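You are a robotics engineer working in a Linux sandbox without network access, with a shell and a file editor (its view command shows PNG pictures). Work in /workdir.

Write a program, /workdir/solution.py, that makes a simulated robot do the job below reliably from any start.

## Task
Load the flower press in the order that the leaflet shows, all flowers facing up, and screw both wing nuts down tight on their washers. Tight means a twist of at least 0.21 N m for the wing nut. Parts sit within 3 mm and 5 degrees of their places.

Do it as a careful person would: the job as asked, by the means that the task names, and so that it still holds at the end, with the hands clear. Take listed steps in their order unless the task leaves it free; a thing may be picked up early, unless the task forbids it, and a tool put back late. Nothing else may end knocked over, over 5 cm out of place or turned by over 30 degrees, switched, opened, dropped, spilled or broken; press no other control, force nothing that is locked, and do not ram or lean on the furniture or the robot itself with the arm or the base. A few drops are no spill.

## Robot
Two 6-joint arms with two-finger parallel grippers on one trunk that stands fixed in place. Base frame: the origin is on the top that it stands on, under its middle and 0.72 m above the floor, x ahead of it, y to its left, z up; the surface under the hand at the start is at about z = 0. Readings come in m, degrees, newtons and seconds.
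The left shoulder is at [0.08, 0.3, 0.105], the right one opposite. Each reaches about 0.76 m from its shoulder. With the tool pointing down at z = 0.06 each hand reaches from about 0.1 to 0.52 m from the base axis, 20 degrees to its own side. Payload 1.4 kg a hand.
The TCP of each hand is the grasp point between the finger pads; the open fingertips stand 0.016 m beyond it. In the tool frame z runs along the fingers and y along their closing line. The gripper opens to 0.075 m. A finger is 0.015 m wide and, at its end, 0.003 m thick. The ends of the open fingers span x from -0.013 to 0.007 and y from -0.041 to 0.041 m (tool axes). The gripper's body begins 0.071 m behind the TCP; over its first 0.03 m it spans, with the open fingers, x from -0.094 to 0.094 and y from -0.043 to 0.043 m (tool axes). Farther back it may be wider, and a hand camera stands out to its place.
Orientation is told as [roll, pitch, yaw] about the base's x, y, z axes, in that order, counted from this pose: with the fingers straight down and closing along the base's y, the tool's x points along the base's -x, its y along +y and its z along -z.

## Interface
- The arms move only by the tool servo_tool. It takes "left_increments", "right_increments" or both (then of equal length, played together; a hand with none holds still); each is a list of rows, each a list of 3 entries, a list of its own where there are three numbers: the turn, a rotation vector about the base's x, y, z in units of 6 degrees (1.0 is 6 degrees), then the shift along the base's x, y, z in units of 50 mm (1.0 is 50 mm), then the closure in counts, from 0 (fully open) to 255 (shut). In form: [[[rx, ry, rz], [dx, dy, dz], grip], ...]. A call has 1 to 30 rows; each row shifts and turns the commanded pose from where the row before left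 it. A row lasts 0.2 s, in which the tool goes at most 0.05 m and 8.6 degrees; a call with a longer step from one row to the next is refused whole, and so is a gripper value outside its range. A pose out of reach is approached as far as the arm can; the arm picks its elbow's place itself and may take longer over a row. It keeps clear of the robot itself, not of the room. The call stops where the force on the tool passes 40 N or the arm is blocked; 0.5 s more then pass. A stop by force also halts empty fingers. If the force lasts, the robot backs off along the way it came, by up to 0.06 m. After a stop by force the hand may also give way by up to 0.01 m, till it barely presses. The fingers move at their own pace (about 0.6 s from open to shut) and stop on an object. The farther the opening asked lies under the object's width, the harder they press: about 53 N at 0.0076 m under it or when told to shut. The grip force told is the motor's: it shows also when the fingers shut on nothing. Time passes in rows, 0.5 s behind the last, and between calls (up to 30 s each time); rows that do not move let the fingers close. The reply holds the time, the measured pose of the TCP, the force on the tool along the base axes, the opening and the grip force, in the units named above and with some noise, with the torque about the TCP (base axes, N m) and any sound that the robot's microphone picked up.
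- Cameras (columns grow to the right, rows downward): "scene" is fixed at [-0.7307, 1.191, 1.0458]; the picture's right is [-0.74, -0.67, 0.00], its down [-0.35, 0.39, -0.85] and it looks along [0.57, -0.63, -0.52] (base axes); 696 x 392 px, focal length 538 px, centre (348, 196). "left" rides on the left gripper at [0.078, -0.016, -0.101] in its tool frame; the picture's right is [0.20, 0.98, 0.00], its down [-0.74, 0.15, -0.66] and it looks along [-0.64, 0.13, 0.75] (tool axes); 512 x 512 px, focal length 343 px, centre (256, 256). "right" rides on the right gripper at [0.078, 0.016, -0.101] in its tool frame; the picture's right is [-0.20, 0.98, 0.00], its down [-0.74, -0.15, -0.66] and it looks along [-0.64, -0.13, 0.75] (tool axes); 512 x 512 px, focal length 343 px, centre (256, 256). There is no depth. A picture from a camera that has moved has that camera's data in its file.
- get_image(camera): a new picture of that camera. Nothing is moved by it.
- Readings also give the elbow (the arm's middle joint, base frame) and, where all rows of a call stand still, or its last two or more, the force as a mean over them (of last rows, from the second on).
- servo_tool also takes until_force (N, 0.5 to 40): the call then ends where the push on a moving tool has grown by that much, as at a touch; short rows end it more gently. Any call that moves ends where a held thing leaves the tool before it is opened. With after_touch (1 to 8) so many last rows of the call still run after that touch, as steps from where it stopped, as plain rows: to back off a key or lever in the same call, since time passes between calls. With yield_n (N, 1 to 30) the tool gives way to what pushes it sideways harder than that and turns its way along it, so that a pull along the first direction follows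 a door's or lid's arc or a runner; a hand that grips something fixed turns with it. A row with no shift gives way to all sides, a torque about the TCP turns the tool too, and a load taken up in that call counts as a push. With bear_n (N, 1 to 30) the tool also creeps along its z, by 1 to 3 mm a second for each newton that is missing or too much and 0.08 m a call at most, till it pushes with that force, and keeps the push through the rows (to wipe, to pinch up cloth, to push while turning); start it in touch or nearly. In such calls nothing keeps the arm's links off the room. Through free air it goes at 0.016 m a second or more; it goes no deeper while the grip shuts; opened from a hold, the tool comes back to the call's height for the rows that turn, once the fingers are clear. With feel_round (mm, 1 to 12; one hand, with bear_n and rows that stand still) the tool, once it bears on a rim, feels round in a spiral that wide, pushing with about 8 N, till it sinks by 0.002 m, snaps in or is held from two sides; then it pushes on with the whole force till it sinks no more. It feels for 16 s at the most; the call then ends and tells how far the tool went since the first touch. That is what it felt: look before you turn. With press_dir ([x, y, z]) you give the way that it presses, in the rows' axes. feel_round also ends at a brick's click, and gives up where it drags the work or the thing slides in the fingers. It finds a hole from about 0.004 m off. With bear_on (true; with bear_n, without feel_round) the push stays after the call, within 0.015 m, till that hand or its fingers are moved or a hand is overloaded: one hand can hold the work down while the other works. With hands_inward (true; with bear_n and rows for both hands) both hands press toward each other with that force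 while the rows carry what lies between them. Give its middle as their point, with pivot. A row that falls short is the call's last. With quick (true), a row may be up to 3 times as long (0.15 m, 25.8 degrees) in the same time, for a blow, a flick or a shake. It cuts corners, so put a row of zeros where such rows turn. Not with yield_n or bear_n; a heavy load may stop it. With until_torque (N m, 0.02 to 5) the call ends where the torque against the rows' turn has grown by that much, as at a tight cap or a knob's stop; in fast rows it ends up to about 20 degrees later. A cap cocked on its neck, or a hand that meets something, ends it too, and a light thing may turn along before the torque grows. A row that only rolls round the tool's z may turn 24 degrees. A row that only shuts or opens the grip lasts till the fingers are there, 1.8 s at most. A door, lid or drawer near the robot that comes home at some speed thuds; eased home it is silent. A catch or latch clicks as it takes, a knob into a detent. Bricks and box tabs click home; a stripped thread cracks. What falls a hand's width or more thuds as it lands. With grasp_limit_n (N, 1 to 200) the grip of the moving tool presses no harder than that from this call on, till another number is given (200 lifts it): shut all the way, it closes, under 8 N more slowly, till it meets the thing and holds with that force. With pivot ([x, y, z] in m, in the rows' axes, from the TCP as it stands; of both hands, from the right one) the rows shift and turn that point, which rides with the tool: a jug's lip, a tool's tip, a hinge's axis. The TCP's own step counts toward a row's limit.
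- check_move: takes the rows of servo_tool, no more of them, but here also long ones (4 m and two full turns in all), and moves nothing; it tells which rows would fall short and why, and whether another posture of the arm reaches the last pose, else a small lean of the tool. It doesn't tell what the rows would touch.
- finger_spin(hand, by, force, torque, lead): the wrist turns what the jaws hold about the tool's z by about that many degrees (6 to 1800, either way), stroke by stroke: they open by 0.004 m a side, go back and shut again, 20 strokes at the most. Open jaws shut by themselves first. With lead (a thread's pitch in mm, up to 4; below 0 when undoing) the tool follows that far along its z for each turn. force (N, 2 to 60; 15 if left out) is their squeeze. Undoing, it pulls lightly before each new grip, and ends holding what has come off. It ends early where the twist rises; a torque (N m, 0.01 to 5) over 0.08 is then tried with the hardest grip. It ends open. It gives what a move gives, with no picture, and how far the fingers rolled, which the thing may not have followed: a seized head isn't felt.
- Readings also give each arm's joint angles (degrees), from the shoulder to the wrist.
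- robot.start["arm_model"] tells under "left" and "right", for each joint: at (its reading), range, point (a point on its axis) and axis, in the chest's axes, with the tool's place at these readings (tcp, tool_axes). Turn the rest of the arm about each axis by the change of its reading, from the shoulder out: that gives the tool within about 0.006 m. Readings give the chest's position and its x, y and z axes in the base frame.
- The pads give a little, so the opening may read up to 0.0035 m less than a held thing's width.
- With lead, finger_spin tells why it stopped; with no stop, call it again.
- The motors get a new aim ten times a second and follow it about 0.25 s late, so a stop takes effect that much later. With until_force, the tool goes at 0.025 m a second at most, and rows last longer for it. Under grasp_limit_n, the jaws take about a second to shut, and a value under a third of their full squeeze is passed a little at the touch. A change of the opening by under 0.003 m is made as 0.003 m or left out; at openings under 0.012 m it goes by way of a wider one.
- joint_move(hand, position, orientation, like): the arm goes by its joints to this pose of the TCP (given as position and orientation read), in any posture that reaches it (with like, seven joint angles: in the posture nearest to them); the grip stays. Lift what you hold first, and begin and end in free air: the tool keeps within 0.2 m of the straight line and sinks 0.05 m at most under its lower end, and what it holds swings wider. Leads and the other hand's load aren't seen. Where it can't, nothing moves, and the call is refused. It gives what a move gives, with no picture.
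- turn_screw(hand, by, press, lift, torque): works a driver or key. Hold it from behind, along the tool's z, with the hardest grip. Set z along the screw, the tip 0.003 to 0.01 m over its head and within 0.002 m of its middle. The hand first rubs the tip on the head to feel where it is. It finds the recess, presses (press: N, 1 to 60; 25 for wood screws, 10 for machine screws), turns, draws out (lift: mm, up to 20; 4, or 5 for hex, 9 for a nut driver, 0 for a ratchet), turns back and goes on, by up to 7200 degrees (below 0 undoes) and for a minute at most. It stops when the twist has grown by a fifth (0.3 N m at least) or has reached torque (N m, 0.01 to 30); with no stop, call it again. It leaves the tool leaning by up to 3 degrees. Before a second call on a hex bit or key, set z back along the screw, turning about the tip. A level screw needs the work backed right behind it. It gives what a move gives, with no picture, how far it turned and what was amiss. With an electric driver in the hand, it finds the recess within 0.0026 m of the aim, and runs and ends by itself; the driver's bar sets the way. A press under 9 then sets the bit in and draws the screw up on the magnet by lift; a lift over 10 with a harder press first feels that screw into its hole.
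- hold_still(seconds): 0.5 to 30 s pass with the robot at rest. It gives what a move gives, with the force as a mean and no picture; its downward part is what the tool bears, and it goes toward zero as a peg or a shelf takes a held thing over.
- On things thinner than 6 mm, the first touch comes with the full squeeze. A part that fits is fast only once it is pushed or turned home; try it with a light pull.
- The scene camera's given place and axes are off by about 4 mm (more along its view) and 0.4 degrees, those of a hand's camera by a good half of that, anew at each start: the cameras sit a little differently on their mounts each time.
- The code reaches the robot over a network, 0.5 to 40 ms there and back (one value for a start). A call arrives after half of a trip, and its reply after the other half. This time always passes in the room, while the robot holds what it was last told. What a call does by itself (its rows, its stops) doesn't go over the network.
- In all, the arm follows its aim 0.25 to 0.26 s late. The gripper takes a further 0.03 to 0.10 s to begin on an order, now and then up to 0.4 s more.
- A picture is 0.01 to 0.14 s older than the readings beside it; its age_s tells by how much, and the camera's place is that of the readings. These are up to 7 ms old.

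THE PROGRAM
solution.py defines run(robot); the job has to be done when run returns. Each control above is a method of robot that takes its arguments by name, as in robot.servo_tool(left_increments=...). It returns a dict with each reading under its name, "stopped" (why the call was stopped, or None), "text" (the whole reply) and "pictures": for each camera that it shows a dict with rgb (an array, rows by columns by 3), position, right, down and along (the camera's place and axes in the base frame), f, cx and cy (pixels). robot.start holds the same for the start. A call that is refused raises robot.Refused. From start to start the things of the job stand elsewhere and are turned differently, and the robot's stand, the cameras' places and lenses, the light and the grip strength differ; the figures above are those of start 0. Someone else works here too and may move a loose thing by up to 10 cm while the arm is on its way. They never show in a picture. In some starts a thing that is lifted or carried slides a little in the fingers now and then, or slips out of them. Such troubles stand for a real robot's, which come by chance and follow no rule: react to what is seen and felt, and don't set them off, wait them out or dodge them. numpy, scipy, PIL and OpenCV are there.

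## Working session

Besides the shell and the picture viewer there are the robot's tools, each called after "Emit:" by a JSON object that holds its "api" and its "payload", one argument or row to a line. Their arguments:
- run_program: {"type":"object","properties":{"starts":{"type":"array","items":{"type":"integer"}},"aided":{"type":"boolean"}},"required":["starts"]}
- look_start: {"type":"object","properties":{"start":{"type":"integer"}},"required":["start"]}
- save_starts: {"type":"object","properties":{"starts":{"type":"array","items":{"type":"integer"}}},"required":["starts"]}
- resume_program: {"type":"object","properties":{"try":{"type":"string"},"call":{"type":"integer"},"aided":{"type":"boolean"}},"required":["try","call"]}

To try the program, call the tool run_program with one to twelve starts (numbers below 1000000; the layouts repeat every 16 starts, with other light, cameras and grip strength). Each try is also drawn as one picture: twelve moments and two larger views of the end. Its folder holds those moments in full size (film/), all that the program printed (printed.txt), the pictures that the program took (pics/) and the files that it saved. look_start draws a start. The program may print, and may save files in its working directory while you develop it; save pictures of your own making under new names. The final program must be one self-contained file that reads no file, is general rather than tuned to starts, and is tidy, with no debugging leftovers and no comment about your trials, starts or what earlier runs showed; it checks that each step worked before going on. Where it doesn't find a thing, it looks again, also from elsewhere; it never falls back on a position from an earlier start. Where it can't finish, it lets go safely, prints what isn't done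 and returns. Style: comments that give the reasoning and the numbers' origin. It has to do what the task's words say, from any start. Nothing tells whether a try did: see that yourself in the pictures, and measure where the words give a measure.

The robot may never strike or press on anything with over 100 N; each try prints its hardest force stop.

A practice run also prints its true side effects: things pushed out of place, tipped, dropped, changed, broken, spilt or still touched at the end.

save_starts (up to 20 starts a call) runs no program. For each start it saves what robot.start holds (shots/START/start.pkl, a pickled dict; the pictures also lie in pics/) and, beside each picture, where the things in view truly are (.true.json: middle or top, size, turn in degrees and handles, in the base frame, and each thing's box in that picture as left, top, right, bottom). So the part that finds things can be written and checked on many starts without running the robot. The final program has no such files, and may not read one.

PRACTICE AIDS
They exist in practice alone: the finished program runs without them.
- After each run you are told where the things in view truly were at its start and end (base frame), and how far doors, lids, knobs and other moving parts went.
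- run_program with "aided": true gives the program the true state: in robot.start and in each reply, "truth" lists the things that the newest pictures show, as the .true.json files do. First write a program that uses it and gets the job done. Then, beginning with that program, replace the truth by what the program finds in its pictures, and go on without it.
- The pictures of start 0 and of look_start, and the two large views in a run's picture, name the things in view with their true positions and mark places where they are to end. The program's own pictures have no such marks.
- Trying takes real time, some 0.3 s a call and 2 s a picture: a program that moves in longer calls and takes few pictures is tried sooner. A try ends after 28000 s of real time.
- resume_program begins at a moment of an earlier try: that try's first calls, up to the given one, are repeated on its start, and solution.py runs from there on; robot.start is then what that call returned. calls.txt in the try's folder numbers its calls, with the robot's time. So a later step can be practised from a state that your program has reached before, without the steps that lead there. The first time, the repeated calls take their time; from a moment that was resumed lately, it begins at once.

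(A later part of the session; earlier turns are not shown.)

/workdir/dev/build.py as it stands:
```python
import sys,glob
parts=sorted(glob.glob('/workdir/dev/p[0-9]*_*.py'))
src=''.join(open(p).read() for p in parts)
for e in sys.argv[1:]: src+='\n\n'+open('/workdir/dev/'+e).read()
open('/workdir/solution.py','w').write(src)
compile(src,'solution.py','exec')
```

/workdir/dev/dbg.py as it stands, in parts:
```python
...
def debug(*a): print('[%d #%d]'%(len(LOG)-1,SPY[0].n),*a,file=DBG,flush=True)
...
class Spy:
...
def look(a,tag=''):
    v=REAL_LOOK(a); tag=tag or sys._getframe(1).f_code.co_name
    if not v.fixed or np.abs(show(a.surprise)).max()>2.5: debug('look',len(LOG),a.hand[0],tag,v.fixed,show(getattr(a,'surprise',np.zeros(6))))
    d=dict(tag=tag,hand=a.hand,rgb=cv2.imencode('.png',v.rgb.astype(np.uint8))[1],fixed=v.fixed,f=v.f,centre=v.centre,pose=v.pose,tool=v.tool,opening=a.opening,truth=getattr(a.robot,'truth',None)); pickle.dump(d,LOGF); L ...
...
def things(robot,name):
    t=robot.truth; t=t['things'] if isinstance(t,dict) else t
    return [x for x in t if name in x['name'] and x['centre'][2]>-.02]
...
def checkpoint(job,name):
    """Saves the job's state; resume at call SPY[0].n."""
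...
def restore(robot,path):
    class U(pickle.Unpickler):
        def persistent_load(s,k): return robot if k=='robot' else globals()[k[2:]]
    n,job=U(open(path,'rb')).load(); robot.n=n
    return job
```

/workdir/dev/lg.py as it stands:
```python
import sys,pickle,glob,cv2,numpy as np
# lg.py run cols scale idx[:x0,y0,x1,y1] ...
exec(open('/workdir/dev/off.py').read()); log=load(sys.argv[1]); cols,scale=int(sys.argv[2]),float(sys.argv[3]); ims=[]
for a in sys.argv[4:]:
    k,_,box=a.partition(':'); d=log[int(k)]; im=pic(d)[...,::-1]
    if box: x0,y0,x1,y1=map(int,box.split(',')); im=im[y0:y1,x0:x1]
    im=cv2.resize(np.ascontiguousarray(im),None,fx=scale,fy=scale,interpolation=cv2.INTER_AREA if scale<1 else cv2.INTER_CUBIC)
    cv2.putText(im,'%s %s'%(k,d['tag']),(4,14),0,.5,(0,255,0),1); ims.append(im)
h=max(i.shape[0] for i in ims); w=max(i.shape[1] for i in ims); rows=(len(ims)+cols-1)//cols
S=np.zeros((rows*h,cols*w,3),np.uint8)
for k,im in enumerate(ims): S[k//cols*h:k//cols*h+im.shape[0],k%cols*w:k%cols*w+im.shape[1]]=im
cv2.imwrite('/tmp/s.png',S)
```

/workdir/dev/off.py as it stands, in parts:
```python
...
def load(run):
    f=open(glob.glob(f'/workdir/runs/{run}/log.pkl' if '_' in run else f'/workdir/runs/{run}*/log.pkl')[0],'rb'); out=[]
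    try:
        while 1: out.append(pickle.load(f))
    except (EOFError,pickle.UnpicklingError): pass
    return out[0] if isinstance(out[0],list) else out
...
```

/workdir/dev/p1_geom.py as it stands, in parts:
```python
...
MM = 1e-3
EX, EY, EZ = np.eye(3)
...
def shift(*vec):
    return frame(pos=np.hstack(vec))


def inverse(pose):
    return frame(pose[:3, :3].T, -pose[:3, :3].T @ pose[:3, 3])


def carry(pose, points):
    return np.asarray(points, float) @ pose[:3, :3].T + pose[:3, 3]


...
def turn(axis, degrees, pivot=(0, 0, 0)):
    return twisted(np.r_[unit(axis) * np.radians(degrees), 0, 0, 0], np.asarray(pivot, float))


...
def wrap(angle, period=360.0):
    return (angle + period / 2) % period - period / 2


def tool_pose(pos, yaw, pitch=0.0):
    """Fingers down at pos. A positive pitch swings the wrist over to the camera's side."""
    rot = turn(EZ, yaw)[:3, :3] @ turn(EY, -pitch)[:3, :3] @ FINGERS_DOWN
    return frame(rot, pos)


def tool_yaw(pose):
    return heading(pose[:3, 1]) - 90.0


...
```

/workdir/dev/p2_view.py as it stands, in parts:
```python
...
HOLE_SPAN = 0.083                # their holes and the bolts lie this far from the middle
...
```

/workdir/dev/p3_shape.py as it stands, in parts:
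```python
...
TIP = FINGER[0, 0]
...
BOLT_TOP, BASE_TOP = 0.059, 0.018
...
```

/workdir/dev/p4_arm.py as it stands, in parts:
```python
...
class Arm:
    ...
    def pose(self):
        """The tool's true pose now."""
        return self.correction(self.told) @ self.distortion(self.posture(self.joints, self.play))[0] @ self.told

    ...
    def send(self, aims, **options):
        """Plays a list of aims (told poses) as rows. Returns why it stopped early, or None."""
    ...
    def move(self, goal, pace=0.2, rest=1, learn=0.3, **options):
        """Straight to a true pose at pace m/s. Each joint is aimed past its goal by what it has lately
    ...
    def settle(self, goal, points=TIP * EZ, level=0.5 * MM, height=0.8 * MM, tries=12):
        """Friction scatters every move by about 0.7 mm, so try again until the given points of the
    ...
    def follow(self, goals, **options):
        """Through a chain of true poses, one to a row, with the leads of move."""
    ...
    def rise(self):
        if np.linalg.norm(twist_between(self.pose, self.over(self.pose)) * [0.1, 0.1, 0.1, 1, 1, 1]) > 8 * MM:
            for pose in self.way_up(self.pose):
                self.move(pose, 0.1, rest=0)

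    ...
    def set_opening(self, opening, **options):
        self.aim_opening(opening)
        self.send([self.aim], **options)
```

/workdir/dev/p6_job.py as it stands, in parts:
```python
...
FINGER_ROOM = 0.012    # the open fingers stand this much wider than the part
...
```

Emit:
{"api": "resume_program", "payload": {
  "try": "020_start8",
  "call": 354,
  "aided": true
}}

```text
start 8: the program crashed; ended at 449 s after 42 calls; force stops 0; side effects: fp nut0 is still touched; picture: runs/021_start8/film.png
truly, at the start (base frame, m): corrugated card pad middle [0.275, 0.195, 0.017], turned 0.0 degrees; flower blotter middle [0.275, -0.177, 0.016], turned 0.0 degrees; corrugated card pad middle [0.275, 0.277, 0.017], turned 0.0 degrees; flower blotter middle [0.275, -0.259, 0.016], turned 0.0 degrees; corrugated card pad middle [0.275, 0.359, 0.017], turned 0.0 degrees; flower blotter middle [0.275, -0.095, 0.016], turned 0.0 degrees; corrugated card pad middle [0.275, 0.441, 0.017], turned 0.0 degrees; flower press lid middle [0.275, -0.34, 0.02], turned 0.0 degrees; flower press base middle [0.275, 0.05, 0.033], turned -90.0 degrees; project board middle [0.275, 0.05, 0.008], turned -90.0 degrees; leaflet middle [0.513, 0.103, 0.273], turned -90.0 degrees; filled resin mould middle [0.7, 0.33, 0.146], turned 90.0 degrees; yellow t-shirt middle [0.14, 0.64, 0.032], its own corners (two of the hem, then the upper outer ends) [[0.144, 0.561, 0.001], [0.141, 0.633, 0.001], [0.244, 0.679, 0.001], [0.065, 0.579, 0.001]], the middle of its top edge [0.165, 0.734, 0.002], 21% lying open; round gift tag middle [0.715, -0.332, 0.154], turned 90.0 degrees; dish of teal paint middle [0.71, 0.44, 0.148], turned 90.0 degrees
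truly, at the end (base frame, m): corrugated card pad middle [0.275, 0.05, 0.02], turned -90.0 degrees; flower blotter middle [0.275, 0.05, 0.023], turned -90.0 degrees; corrugated card pad middle [0.275, 0.051, 0.026], turned -90.0 degrees; flower blotter middle [0.275, 0.05, 0.029], turned -90.0 degrees; corrugated card pad middle [0.275, 0.051, 0.032], turned -90.0 degrees; flower blotter middle [0.275, 0.051, 0.034], turned -90.0 degrees; corrugated card pad middle [0.275, 0.051, 0.037], turned -90.0 degrees; flower press lid middle [0.274, 0.051, 0.044], turned -90.0 degrees; washer middle [0.275, 0.134, 0.05], turned -90.0 degrees; wing nut middle [0.274, 0.133, 0.065], turned -47.0 degrees; flower press base middle [0.275, 0.05, 0.033], turned -90.0 degrees; project board middle [0.275, 0.05, 0.008], turned -90.0 degrees; leaflet middle [0.513, 0.103, 0.273], turned -90.0 degrees; leaflet middle [0.037, -0.403, -0.187], turned -90.0 degrees
Traceback (most recent call last):
  File "solution.py", line 1218, in run
    L.follow([shift(0,0,dz-a/360*MM)@turn(EZ,-a,bolt)@T for a in angs]); state('stroke %d'%k)
    ~~~~~~~~^^^^^^^^^^^^^^^^^^^^^^^^^^^^^^^^^^^^^^^^^^^^^^^^^^^^^^^^^^^
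  File "solution.py", line 863, in follow
    return self.send(aims, **options)
           ~~~~~~~~~^^^^^^^^^^^^^^^^^
  File "solution.py", line 798, in send
    stopped = self.play_rows(aims[first:first + 30], **options)
  File "solution.py", line 784, in play_rows
    reply = self.take(self.robot.servo_tool(**{self.hand + "_increments": rows}, **options))
                      ~~~~~~~~~~~~~~~~~~~~~^^^^^^^^^^^^^^^^^^^^^^^^^^^^^^^^^^^^^^^^^^^^^^^^
  File "solution.py", line 1149, in call
    r=fn(**k); s.n+=1
Refused: row 1 steps farther than a row can; nothing moved
```

```bash
cd /workdir/dev; grep -v track ../runs/021_start8/debug.txt | cut -c1-260; python3 - <<'E'
exec(open('off.py').read()); print(len(load('021')))
E
python3 lg.py 021 5 1.9 $(for i in 0 1 2 3 4 5 6 7 8 9; do echo $i:180,110,340,270; done)
```

```text
[0 #358] hover wing nut [ 0.22  0.18 73.76 -4.12  1.33 49.63] 0.67
[0 #362] closed [-0.25 -0.04  0.17  0.08  1.38  0.31] 0.0314 54.0
[1 #363] gripped [ 0.01 -0.01  1.33  0.37  0.15  0.  ] 0.29 [-128.5  -125.55    0.14    0.27   -2.23   20.73]
[2 #366] press [ -0.    -0.   -90.21  -0.27   0.55   0.  ] 0.57
[3 #372] settled 1.1 nut [-0.19  0.49  1.68] 0.3 [-2.57, 0.59, -0.61] [-0.02, 0.02, 0.06] [([0.275, 0.134, 0.069], 135.0, 4)]
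[4 #375] down -1 nut [0.99 0.33 0.93] 0.1 [-2.03, 1.3, 0.72] [-0.03, 0.11, 0.03] [([0.276, 0.134, 0.068], 135.0, 4)]
[5 #378] down -2.5 nut [-0.43 -0.32 -0.48] 3.2 [-0.54, 0.37, 3.58] [0.11, -0.01, 0.1] [([0.275, 0.133, 0.067], 134.0, 5)]
[6 #381] down -4 nut [-0.78 -1.22  1.27] 12.1 [-4.63, 2.51, 3.82] [-0.05, -0.13, 0.11] [([0.275, 0.133, 0.066], 134.0, 0)]
[6 #381] checkpoint ontip 381
[7 #384] stroke 0 nut [-1.94  0.32  1.99] 11.6 [-0.24, -0.99, 2.01] [0.09, -0.03, 0.17] [([0.275, 0.133, 0.066], 40.0, 0)]
[8 #387] stroke 0 nut [0.81 1.48 0.81] 0.4 [3.07, -4.06, 3.85] [0.13, 0.25, 0.12] [([0.275, 0.133, 0.065], -47.0, 0), ([0.079, 0.08, 0.005], 93.0, 117)]
[9 #390] free [ 0.34  1.22 -0.18] 0.7 -47.04297096724413 0.6528687609926238 [([0.275, 0.133, 0.065], -47.0, 0)]
[9 #395] regrip 0.032 16.4
10
```

View /tmp/s.png

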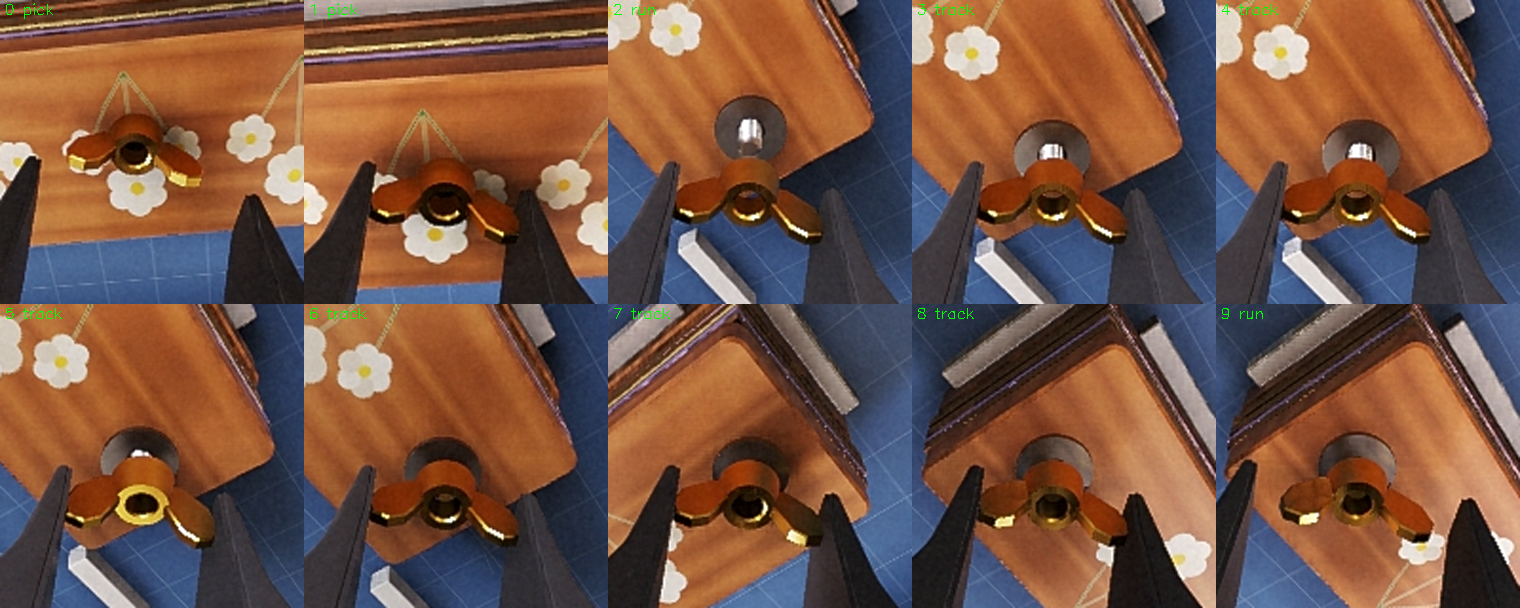

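```bash
cd /workdir/dev; cat > e12.py <<'E'
def run(robot):
    robot=Spy(robot); job=restore(robot,'/workdir/runs/021_start8/ck_ontip.pkl'); L,R=job.arms; nut=job.nut
    bolt=carry(job.press,[-HOLE_SPAN,0,0]); Y0=45; seat=BOLT_TOP-1.5*MM
    tr=lambda:[(t['centre'],t['yaw'],t.get('tilt')) for t in things(robot,'nut') if t['centre'][2]>.03]
    for k in range(18):
        T=L.pose; angs=np.r_[3.5,np.linspace(10,180,24),180]
        st=L.follow([shift(0,0,(-1*MM if k<2 else 0)-a/360*MM)@turn(EZ,-a,bolt)@T for a in angs],until_torque=.15)
        turned=wrap(tool_yaw(T)-tool_yaw(L.pose)-90)+90; seat-=turned/360*MM
        debug('stroke',k,st,round(turned,1),L.force,L.torque,round(seat*1e3,1),L.reply['time_s'])
        if st:
            L.send([L.aim]*3); L.look(); debug(' rest',round(tool_yaw(L.pose),1),L.force,L.torque,tr())
            if turned<140 and k>5: break
        yaw=tool_yaw(L.pose)
        L.load=None; L.set_opening(nut.width+FINGER_ROOM); v=L.look(); debug('   ',tr())
        yaw=wrap(yaw-Y0,180)+Y0
        g=tool_pose([bolt[0],bolt[1],seat+5*MM+TIP],yaw); L.move(g); L.settle(g,level=.8*MM,tries=3)
        L.set_opening(0,grasp_limit_n=20); debug('   regrip',L.opening,L.squeeze); L.load=nut; nut.in_hand=inverse(L.pose)@nut.pose
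    checkpoint(job,'seated')
    L.set_opening(0,grasp_limit_n=200)
    for k in range(25):
        st=L.send([turn(L.pose[:3,2]*0+EZ,-1.5,L.aim[:3,3])@L.aim]*4); L.look()
        debug('step',k,st,round(tool_yaw(L.pose),1),'lag',round(tool_yaw(L.told)-tool_yaw(L.aim),2),L.force,L.torque,L.opening,tr(),[x for x in L.reply['text'].split('\n') if 'sound' in x or 'crack' in x])
        if abs(L.torque[2])>1.3: break
    L.load=None; L.set_opening(.05); L.rise(); L.look()
E
python3 build.py dbg.py e12.py
```

```text
(no output)
```

Emit:
{"api": "resume_program", "payload": {
  "try": "021_start8",
  "call": 381,
  "aided": true
}}

```text
start 8: the program crashed; ended at 644 s after 87 calls; force stops 0; side effects: fp nut0 is still touched; picture: runs/022_start8/film.png
truly, at the start (base frame, m): corrugated card pad middle [0.275, 0.195, 0.017], turned 0.0 degrees; flower blotter middle [0.275, -0.177, 0.016], turned 0.0 degrees; corrugated card pad middle [0.275, 0.277, 0.017], turned 0.0 degrees; flower blotter middle [0.275, -0.259, 0.016], turned 0.0 degrees; corrugated card pad middle [0.275, 0.359, 0.017], turned 0.0 degrees; flower blotter middle [0.275, -0.095, 0.016], turned 0.0 degrees; corrugated card pad middle [0.275, 0.441, 0.017], turned 0.0 degrees; flower press lid middle [0.275, -0.34, 0.02], turned 0.0 degrees; flower press base middle [0.275, 0.05, 0.033], turned -90.0 degrees; project board middle [0.275, 0.05, 0.008], turned -90.0 degrees; leaflet middle [0.513, 0.103, 0.273], turned -90.0 degrees; filled resin mould middle [0.7, 0.33, 0.146], turned 90.0 degrees; yellow t-shirt middle [0.14, 0.64, 0.032], its own corners (two of the hem, then the upper outer ends) [[0.144, 0.561, 0.001], [0.141, 0.633, 0.001], [0.244, 0.679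, 0.001], [0.065, 0.579, 0.001]], the middle of its top edge [0.165, 0.734, 0.002], 21% lying open; round gift tag middle [0.715, -0.332, 0.154], turned 90.0 degrees; dish of teal paint middle [0.71, 0.44, 0.148], turned 90.0 degrees
truly, at the end (base frame, m): corrugated card pad middle [0.276, 0.05, 0.02], turned -89.0 degrees; flower blotter middle [0.276, 0.05, 0.023], turned -89.0 degrees; corrugated card pad middle [0.275, 0.051, 0.026], turned -90.0 degrees; corrugated card pad middle [0.275, 0.051, 0.032], turned -90.0 degrees; flower blotter middle [0.275, 0.051, 0.035], turned -90.0 degrees; corrugated card pad middle [0.275, 0.051, 0.038], turned -90.0 degrees; flower press lid middle [0.274, 0.051, 0.045], turned -90.0 degrees; washer middle [0.274, 0.133, 0.051], turned -91.0 degrees; wing nut middle [0.274, 0.133, 0.06], turned 143.0 degrees; wing nut middle [0.079, 0.08, 0.005], turned 93.0 degrees; flower press base middle [0.275, 0.05, 0.033], turned -90.0 degrees; project board middle [0.275, 0.05, 0.008], turned -90.0 degrees; leaflet middle [0.513, 0.103, 0.273], turned -90.0 degrees; leaflet middle [0.037, -0.403, -0.187], turned -90.0 degrees
Traceback (most recent call last):
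  File "solution.py", line 1201, in run
    st=L.follow([shift(0,0,(-1*MM if k<2 else 0)-a/360*MM)@turn(EZ,-a,bolt)@T for a in angs],until_torque=.15)
  File "solution.py", line 863, in follow
    return self.send(aims, **options)
           ~~~~~~~~~^^^^^^^^^^^^^^^^^
  File "solution.py", line 804, in send
    raise Lost(f"the {part.name} has slipped out of the {self.hand} hand")
<run_path>.Lost: the wing nut has slipped out of the left hand
```

```bash
cd /workdir/dev; cat ../runs/022_start8/debug.txt | cut -c1-220; tail -6 ../runs/022_start8/replies.txt | cut -c1-600
```

```text
[-1 #382] stroke 0 None 178.8 [ 1.8 -5.4  7.4] [0.18 0.31 0.11] 57.0 434.0
[0 #384]     [([0.275, 0.133, 0.065], -46.0, 0)]
[0 #388]    regrip 0.032 16.2
[0 #389] stroke 1 None 178.9 [ 1.1 -1.2 -0.8] [-0.06  0.02  0.06] 56.5 452.4
[1 #391]     [([0.275, 0.133, 0.065], 136.0, 0)]
[1 #395]    regrip 0.032 16.2
[1 #396] stroke 2 None 179.0 [ 1.6 -3.5  0.5] [-0.07 -0.03  0.12] 56.0 468.3
[2 #398]     [([0.275, 0.133, 0.064], -43.0, 0)]
[2 #403]    regrip 0.032 16.2
[2 #404] stroke 3 None 179.0 [-2.2  0.9 -3.1] [-0.14 -0.08  0.13] 55.5 485.8
[3 #406]     [([0.275, 0.133, 0.064], 138.0, 0)]
[3 #410]    regrip 0.032 16.3
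[3 #411] stroke 4 None 178.9 [ 0.6 -3.2 -0.6] [-0.08 -0.01  0.11] 55.0 501.8
[4 #413]     [([0.275, 0.133, 0.063], -41.0, 0)]
[4 #418]    regrip 0.032 16.0
[4 #419] stroke 5 None 179.1 [ 4.4 -4.2 -0.4] [0.04 0.   0.1 ] 54.5 522.7
[5 #421]     [([0.275, 0.133, 0.063], 140.0, 0)]
[5 #424]    regrip 0.032 16.5
[5 #425] stroke 6 None 178.7 [ 2.7 -5.6 -0.4] [ 0.04 -0.02  0.12] 54.0 538.6
[6 #427]     [([0.275, 0.133, 0.062], -39.0, 0)]
[6 #432]    regrip 0.032 16.2
[6 #433] stroke 7 None 178.3 [ 0.4 -2.4 -0.7] [-0.1  -0.05  0.09] 53.5 558.5
[7 #435]     [([0.275, 0.133, 0.062], 143.0, 0)]
[7 #439]    regrip 0.032 16.0
[7 #440] stroke 8 None 178.7 [ 1.7 -2.8  0.4] [-0.01 -0.04  0.1 ] 53.0 577.4
[8 #442]     [([0.275, 0.133, 0.061], -35.0, 0)]
[8 #445]    regrip 0.032 16.4
[8 #446] stroke 9 None 178.6 [ 3.1 -3.9  1.5] [-0.05 -0.06  0.09] 52.5 593.7
[9 #448]     [([0.275, 0.133, 0.061], 146.0, 0)]
[9 #451]    regrip 0.032 16.3
[9 #452] stroke 10 None 179.3 [ 3.6 -3.6  0.3] [ 0.02 -0.01  0.05] 52.0 610.6
[10 #454]     [([0.275, 0.133, 0.06], -33.0, 0)]
[10 #458]    regrip 0.032 16.9
[10 #459] stroke 11 None 178.6 [-2.8  3.5 -1.7] [-0.1  -0.1   0.14] 51.5 628.4
[11 #461]     [([0.275, 0.133, 0.06], 150.0, 0)]
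[11 #466]    regrip 0.032 16.3
#466 servo_tool {'left_increments': ([0.0, 0.0, 0.0, 0.0, 0.0, 0.0], 1, 255), 'grasp_limit_n': 20}
   stopped=None time_s: 639.4 | left_position: [0.2742, 0.1219, 0.0751] | left_orientation: [-3.7, -2.5, 51.5] | left_force: [4.3, -1.8, 1.3] | left_mean force: [3.48, -1.99, 0.7] | left_wrist_torque: [-0.02, 0.05, -0.01] | left_gripper_width: 0.032 | left_finger_force: 16.3 | left_joint angles: [32.0, -0.5, 0.0, 116.2, 60.3, 92.0, 83.3] | left joints allow a turn about the tool's z of: [210.0, -30.0]
#467 servo_tool {'left_increments': ([13.37, -2.5, -179.13, 6.24, -11.47, 4.69], 26, 255), 'until_torque': 0.15}
   stopped='stopped in row 8 (left hand): the held thing left the tool; the commanded pose is now the measured one' time_s: 642.9 | left_position: [0.2807, 0.1208, 0.0737] | left_orientation: [-1.1, -5.3, 1.4] | left_force: [0.7, 0.1, 0.4] | left_wrist_torque: [0.06, 0.08, -0.09] | left_gripper_width: 0.0179 | left_finger_force: 15.8 | left_joint angles: [35.2, 6.8, 0.0, 108.5, 59.8, 92.3, 36.5] | left joints allow a turn about the tool's z of: [160.0, -80.0] | stopped in row 8 (left hand): the held thing left the tool; the commanded pose is now the measured one
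#468 servo_tool {'left_increments': ([0.0, 0.0, 0.0, 0.0, 0.0, 0.0], 4, 255)}
   stopped=None time_s: 644.2 | left_position: [0.2807, 0.1206, 0.0738] | left_orientation: [-1.1, -5.4, 1.4] | left_force: [4.5, -3.4, 1.5] | left_mean force: [3.01, -1.87, 1.79] | left_wrist_torque: [0.2, 0.07, -0.13] | left_gripper_width: 0.0176 | left_finger_force: 16.6 | left_joint angles: [35.3, 6.7, 0.0, 108.6, 59.8, 92.4, 36.5] | left joints allow a turn about the tool's z of: [160.0, -80.0]
```

```bash
cd /workdir; ls; ls dev; wc -l dev/*.py
```

```text
dev
pics
runs
shots
solution.py
start0
build.py
cal.pkl
dbg.py
e1.py
e10.py
e11.py
e12.py
e2.py
e3.py
e4.py
e5.py
e6.py
e7.py
e8.py
e9.py
lg.py
off.py
p1_geom.py
p2_view.py
p3_shape.py
p4_arm.py
p5_parts.py
p6_job.py
sheet.py
t1.py
t10.py
t11.py
t12.py
t13.py
t14.py
t15.py
t16.py
t17.py
t18.py
t2.py
t3.py
t4.py
t5.py
t6.py
t7.py
t8.py
t9.py
v0.py
v1.py
     6 dev/build.py
    56 dev/dbg.py
    26 dev/e1.py
    43 dev/e10.py
    31 dev/e11.py
    24 dev/e12.py
    23 dev/e2.py
    24 dev/e3.py
    25 dev/e4.py
    16 dev/e5.py
    59 dev/e6.py
    22 dev/e7.py
    27 dev/e8.py
    50 dev/e9.py
    12 dev/lg.py
    38 dev/off.py
    91 dev/p1_geom.py
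   219 dev/p2_view.py
   211 dev/p3_shape.py
   384 dev/p4_arm.py
    61 dev/p5_parts.py
   168 dev/p6_job.py
    12 dev/sheet.py
    18 dev/t1.py
    13 dev/t10.py
    17 dev/t11.py
    15 dev/t12.py
    14 dev/t13.py
    12 dev/t14.py
    54 dev/t15.py
    28 dev/t16.py
    19 dev/t17.py
    23 dev/t18.py
    15 dev/t2.py
    46 dev/t3.py
     9 dev/t4.py
    26 dev/t5.py
    25 dev/t6.py
    10 dev/t7.py
    14 dev/t8.py
    13 dev/t9.py
    33 dev/v0.py
    73 dev/v1.py
  2105 total
```

```bash
cd /workdir/dev; cat p1_geom.py p2_view.py
```

```text
import cv2
import numpy as np
from scipy.spatial.transform import Rotation

# ---------------------------------------------------------------------------
# Rigid motions, as 4 x 4 matrices. Lengths are in metres, angles in degrees
# unless they are part of a twist (rotation vector in radians, then a shift).
# ---------------------------------------------------------------------------

MM = 1e-3
EX, EY, EZ = np.eye(3)
FINGERS_DOWN = np.diag([-1.0, 1.0, -1.0])   # the tool's axes at orientation [0, 0, 0]


def frame(rot=np.eye(3), pos=(0, 0, 0)):
    out = np.eye(4)
    out[:3, :3], out[:3, 3] = rot, pos
    return out


def shift(*vec):
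    return frame(pos=np.hstack(vec))


def inverse(pose):
    return frame(pose[:3, :3].T, -pose[:3, :3].T @ pose[:3, 3])


def carry(pose, points):
    return np.asarray(points, float) @ pose[:3, :3].T + pose[:3, 3]


def unit(vec):
    vec = np.asarray(vec, float)
    return vec / np.maximum(np.linalg.norm(vec, axis=-1, keepdims=True), 1e-12)


def rotation(vec):
    return cv2.Rodrigues(np.asarray(vec, float))[0]


def rotation_vector(rot):
    return Rotation.from_matrix(rot).as_rotvec()


def twisted(twist, pivot=(0, 0, 0)):
    """The motion that turns by twist[:3] about pivot and shifts by twist[3:]."""
    rot = rotation(twist[:3])
    return frame(rot, pivot - rot @ pivot + twist[3:])


def turn(axis, degrees, pivot=(0, 0, 0)):
    return twisted(np.r_[unit(axis) * np.radians(degrees), 0, 0, 0], np.asarray(pivot, float))


def twist_between(start, goal):
    """The twist about the origin of start that takes it to goal."""
    return np.r_[rotation_vector(goal[:3, :3] @ start[:3, :3].T), goal[:3, 3] - start[:3, 3]]


def angle_between(a, b):
    return np.degrees(np.arccos(np.clip(unit(a) @ unit(b), -1, 1)))


def heading(vec):
    return np.degrees(np.arctan2(vec[1], vec[0]))


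def wrap(angle, period=360.0):
    return (angle + period / 2) % period - period / 2


def tool_pose(pos, yaw, pitch=0.0):
    """Fingers down at pos. A positive pitch swings the wrist over to the camera's side."""
    rot = turn(EZ, yaw)[:3, :3] @ turn(EY, -pitch)[:3, :3] @ FINGERS_DOWN
    return frame(rot, pos)


def tool_yaw(pose):
    return heading(pose[:3, 1]) - 90.0


def cross_matrix(vec):
    return np.array([[0, -vec[2], vec[1]], [vec[2], 0, -vec[0]], [-vec[1], vec[0], 0]])


def twist_moved(arm):
    """Re-expresses a twist about a point for a point that lies by arm from it."""
    out = np.eye(6)
    out[3:, :3] = -cross_matrix(arm)
    return out


# ---------------------------------------------------------------------------
# The kit. Everything is worked out in the mat's frame: origin on the table under
# the middle of the mat, x across it (away from the robot), y along it, z up.
# The sizes are those of the parts, measured against the mat's printed grid.
# ---------------------------------------------------------------------------

MAT_HALF = np.array([0.120, 0.420])
MAT_TOP = 0.006
GRID = 0.020
RAIL_TOP = 0.015                 # the flat parts wait on low rails, clear of the mat
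RAIL_ROWS = (0.145, 0.227, 0.309, 0.391, -0.145, -0.227, -0.309, -0.390)
HALF_LENGTH = 0.100              # of the base, the lid, the pads and the blotters
HOLE_SPAN = 0.083                # their holes and the bolts lie this far from the middle
HOLE_RADIUS = 0.0038


# ---------------------------------------------------------------------------
# Pictures
# ---------------------------------------------------------------------------

def sample(image, pixels):
    """Bilinear values at any array of pixel places; NaN outside the picture."""
    flat = np.clip(pixels.reshape(-1, 2), -1e4, 1e4).astype(np.float32)
    count = len(flat)
    flat = np.vstack([flat, np.zeros((1024 - count % 1024, 2), np.float32)]).reshape(-1, 1024, 2)
    out = cv2.remap(image, flat[..., 0], flat[..., 1], cv2.INTER_LINEAR,
                    borderMode=cv2.BORDER_CONSTANT, borderValue=(np.nan,) * 4)
    return out.reshape(-1, *image.shape[2:])[:count].reshape(*pixels.shape[:-1], *image.shape[2:])


def grown(mask, size):
    """A mask grown by size pixels, or shrunk if size is negative."""
    kernel = cv2.getStructuringElement(cv2.MORPH_ELLIPSE, (2 * abs(size) + 1,) * 2)
    return (cv2.dilate if size > 0 else cv2.erode)(mask.astype(np.uint8), kernel) > 0


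def tukey(residual, scale):
    return np.clip(1 - (residual / scale) ** 2, 0, 1) ** 2


class View:
    """A picture and the pose of its camera (axes: right, down, along)."""

    def __init__(self, picture):
        self.rgb = np.asarray(picture["rgb"], np.float32)
        self.f = picture["f"]
        self.centre = np.array([picture["cx"], picture["cy"]]) - 0.5   # pixel middles are whole numbers
        u, _, vt = np.linalg.svd(np.array([picture["right"], picture["down"], picture["along"]]).T)
        self.told = frame(u @ vt, picture["position"])
        self.pose = self.told
        self.fixed = False           # whether the pose was measured on the grid
        self.smooth = cv2.GaussianBlur(self.rgb, (0, 0), 0.8)
        red, green, blue = np.moveaxis(self.smooth + 8, 2, 0)
        # Ratios of the colour channels don't depend on how bright the light is. The mat
        # has 0.25 (in glare) to 0.8 of this one; white, purple and wood have under 0.1.
        self.blueness = np.log((green + blue) / 2 / red)
        self.on_mat = (self.blueness > 0.17) & (blue > 1.05 * green) & (blue > 45)
        self.clear = np.zeros(self.rgb.shape[:2], bool)   # the pixels that the hand does not hide
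        self.clear[3:-3, 3:-3] = True

    def shows(self, pixels):
        cols, rows = np.moveaxis(np.clip(pixels.round(), 0, np.array(self.clear.shape[::-1]) - 1).astype(int), -1, 0)
        return self.clear[rows, cols]

    @property
    def eye(self):
        return self.pose[:3, 3]

    def project(self, points, pose=None):
        pose = self.pose if pose is None else pose
        local = (np.asarray(points, float) - pose[:3, 3]) @ pose[:3, :3]
        return local[..., :2] / np.maximum(local[..., 2:], 1e-3) * self.f + self.centre

    def rays(self, pixels, pose=None):
        pose = self.pose if pose is None else pose
        flat = (np.asarray(pixels, float) - self.centre) / self.f
        return np.concatenate([flat, np.ones(flat.shape[:-1] + (1,))], -1) @ pose[:3, :3].T

    def on_plane(self, pixels, height, pose=None):
        pose = self.pose if pose is None else pose
        rays = self.rays(pixels, pose)
        return pose[:3, 3] + rays * ((height - pose[2, 3]) / np.minimum(rays[..., 2:], -1e-3))

    def pixel_jacobian(self, points, normals, pivot, pose=None):
        """How far the points' images go along normals for a twist of the points about pivot."""
        pose = self.pose if pose is None else pose
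        local = (points - pose[:3, 3]) @ pose[:3, :3]
        slope = np.c_[normals, -(normals * local[:, :2]).sum(1) / local[:, 2]] * (self.f / local[:, 2:])
        slope = slope @ pose[:3, :3].T
        return np.c_[np.cross(points - pivot, slope), slope]

    def line_normals(self, points, tangents, pose=None):
        pixels = self.project(points, pose)
        along = unit(self.project(points + tangents * MM, pose) - pixels)
        return pixels, np.c_[along[:, 1], -along[:, 0]]


class GridLines:
    """The thin light lines of the mat's grid in one picture. They give the camera's true pose
    to about 0.1 mm, where the motors' readings are off by up to 20 mm and 6 degrees."""

    def __init__(self, view):
        self.view = view
        level = cv2.GaussianBlur(np.log(view.rgb @ np.float32([0.6, 0.4, 0]) + 15), (0, 0), 1.3)
        gx, gy = cv2.Sobel(level, -1, 1, 0) / 8, cv2.Sobel(level, -1, 0, 1) / 8
        xx, yy, xy = (cv2.Sobel(level, -1, *order) / 4 for order in ((2, 0), (0, 2), (1, 1)))
        spread = np.hypot((xx - yy) / 2, xy)
        across, along = (xx + yy) / 2 - spread, (xx + yy) / 2 + spread   # principal curvatures
        angle = 0.5 * np.arctan2(2 * xy, xx - yy) + np.pi / 2
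        nx, ny = np.cos(angle), np.sin(angle)
        step = -(gx * nx + gy * ny) / np.minimum(across, -1e-9)          # to the line's crest
        # Sharpened edges have bright fringes that would pass for lines: stay 5 px inside the blue.
        inside = grown(grown(view.on_mat, 1), -6)
        inside[:4] = inside[-4:] = inside[:, :4] = inside[:, -4:] = False
        grain = np.median(np.abs(along[inside])) + 1e-6 if inside.any() else 1.0
        crest = (inside & (np.abs(step * nx) < 0.55) & (np.abs(step * ny) < 0.55)
                 & (-across > 3 * grain) & (np.abs(along) < -0.5 * across))
        rows, cols = np.nonzero(crest)
        self.pixels = np.c_[cols + (step * nx)[crest], rows + (step * ny)[crest]]
        self.tangents = np.c_[-ny[crest], nx[crest]]
        self.weights = np.minimum(-across[crest] / grain / 8, 1)

    def sorted_by_axis(self, pose):
        """The crest pixels that run along the grid, and which coordinate is constant on each."""
        spots = self.view.on_plane(self.pixels, MAT_TOP, pose)
        runs = np.abs(unit(self.view.on_plane(self.pixels + self.tangents, MAT_TOP, pose) - spots))
        axis = (runs[:, 0] > runs[:, 1]).astype(int)
        keep = (runs[:, :2].min(1) < 0.33) & (np.linalg.norm(spots - pose[:3, 3], axis=1) < 0.55)
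        return self.pixels[keep], axis[keep], self.weights[keep]

    def search(self, pose):
        """From a rough pose: the tilt, turn and height at which the lines repeat every 20 mm."""
        pixels, axis, weights = self.sorted_by_axis(pose)
        if len(pixels) < 200:
            return None
        some = np.linspace(0, len(pixels) - 1, 700).astype(int)
        rays, axis, weights = self.view.rays(pixels[some], pose), axis[some], weights[some]
        weights = np.stack([weights * (axis == 0), weights * (axis == 1)], 1).astype(np.complex64)
        # Steps of 1.75 degrees and 2 % keep the lines within a third of a square over the picture.
        heights = (pose[2, 3] - MAT_TOP) * np.exp(np.arange(-0.14, 0.141, 0.02))
        steps = np.radians(np.arange(-8.75, 8.8, 1.75))
        best = (0.0,)
        for vec in np.stack(np.meshgrid(steps, steps, steps), -1).reshape(-1, 3):
            turned = rays @ rotation(vec).T
            slope = np.where(axis, turned[:, 1], turned[:, 0]) / -turned[:, 2]
            phase = (2 * np.pi / GRID * np.outer(heights, slope)).astype(np.float32)
            sums = (np.cos(phase) + 1j * np.sin(phase)) @ weights
            k = np.abs(sums).sum(1).argmax()
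            if np.abs(sums[k]).sum() > best[0]:
                best = (np.abs(sums[k]).sum(), vec, heights[k], -np.angle(sums[k]) / (2 * np.pi) * GRID)
        _, vec, height, place = best
        place = place + np.round((pose[:2, 3] - place) / GRID) * GRID
        return frame(rotation(vec) @ pose[:3, :3], [*place, height + MAT_TOP])

    def fit(self, pose):
        """Refines a pose that is good to a third of a square. Returns it with its information
        matrix (for a twist about the camera), or None if the lines don't bear it out."""
        pixels, axis, weights = self.sorted_by_axis(pose)
        if len(pixels) < 150:
            return None
        index, tangents = np.arange(len(axis)), np.eye(3)[1 - axis]
        damping = np.diag([np.radians(2) ** -2] * 3 + [0.01 ** -2] * 3)
        for scale in (8, 6, 4, 2.5, 1.5, 1.2, 1.0, 1.0):
            spots = self.view.on_plane(pixels, MAT_TOP, pose)
            spots[index, axis] = np.round(spots[index, axis] / GRID) * GRID
            expected, normals = self.view.line_normals(spots, tangents, pose)
            miss = ((pixels - expected) * normals).sum(1)
            trust = weights * tukey(miss, scale) * (np.abs(spots[:, :2]) < MAT_HALF - 0.005).all(1)
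            jac = -self.view.pixel_jacobian(spots, normals, pose[:3, 3], pose)
            normal = jac.T @ (jac * trust[:, None])
            pose = twisted(np.linalg.solve(normal + damping, jac.T @ (trust * miss)), pose[:3, 3]) @ pose
        # Chance alone puts about a sixth of the weight within a pixel of a line; a true fit 0.7.
        if trust.sum() < 0.45 * weights.sum() or min(trust[axis == 0].sum(), trust[axis == 1].sum()) < 25:
            return None
        return pose, normal   # as if each pixel were good to 1 px: neighbours' errors go together


def bare_mat(spots):
    """Whether the blue of the mat shows at these places while the kit is laid out."""
    x, y = np.abs(spots[..., 0]), spots[..., 1]
    press = (x < 0.033) & (np.abs(y) < 0.104)   # with its cradle
    parts = (x < HALF_LENGTH) & (np.abs(y[..., None] - RAIL_ROWS).min(-1) < 0.027)
    return (x < MAT_HALF[0]) & (np.abs(y) < MAT_HALF[1]) & ~press & ~parts


def right_square(view, pose, reach=3):
    """The grid repeats, so it leaves whole squares open. The mat's outline, the press and the
    rows of parts settle that. Returns the pose and the lead of the best choice, in samples."""
    pixels = np.stack(np.meshgrid(np.arange(2, 512, 4), np.arange(2, 380, 4)), -1).reshape(-1, 2)
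    lit = view.smooth[pixels[:, 1], pixels[:, 0]].max(1) > 25
    votes = np.where(view.blueness[pixels[:, 1], pixels[:, 0]] > 0.17, 1.0, -1.0) * lit
    spots = view.on_plane(pixels, 0.012, pose)[:, :2]   # between the mat's height and the parts'
    steps = np.arange(-reach, reach + 1) * GRID
    scores = sorted((votes[bare_mat(spots + [dx, dy])].sum(), dx, dy) for dx in steps for dy in steps)
    return shift(*scores[-1][1:], 0) @ pose, scores[-1][0] - scores[-2][0]


def find_mat(scene):
    """The mat's pose in the base frame, to a centimetre or two, from the fixed camera: where the
    pattern of dark blue between light parts fits best, seen from above. None if it fits nowhere."""
    cell = 0.004
    xs, ys = np.arange(-0.15, 0.75, cell), np.arange(-1.0, 1.0, cell)
    ground = np.stack(np.broadcast_arrays(xs[:, None], ys[None, :], 0.012), -1)
    rgb = np.log(np.nan_to_num(sample(scene.smooth, scene.project(ground)), nan=100) + 15)
    darkness = cv2.GaussianBlur(rgb[..., 0], (0, 0), 0.05 / cell) - rgb[..., 0]
    votes = np.clip(darkness, -0.4, 0.4) + np.clip(rgb[..., 2] - rgb[..., 0], -0.1, 0.4)
    reach = int(np.hypot(*MAT_HALF) / cell) + 8
    grid = np.stack(np.meshgrid(*[np.arange(-reach, reach + 1) * cell] * 2, indexing="ij"), -1)
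    best = (-np.inf,)
    for yaw in np.arange(-30, 30.1, 1.0):
        spots = grid @ turn(EZ, yaw)[:2, :2]
        blue, near = bare_mat(spots), (np.abs(spots) < MAT_HALF + 0.025).all(-1)
        pattern = blue / blue.sum() - (near & ~blue) / (near & ~blue).sum()
        score = cv2.filter2D(votes, -1, pattern.astype(np.float32), borderType=cv2.BORDER_CONSTANT)
        i, j = np.unravel_index(score.argmax(), score.shape)
        best = max(best, (score[i, j], yaw, xs[i], ys[j]))
    return shift(best[2], best[3], 0) @ turn(EZ, best[1]) if best[0] > 0.15 else None
```

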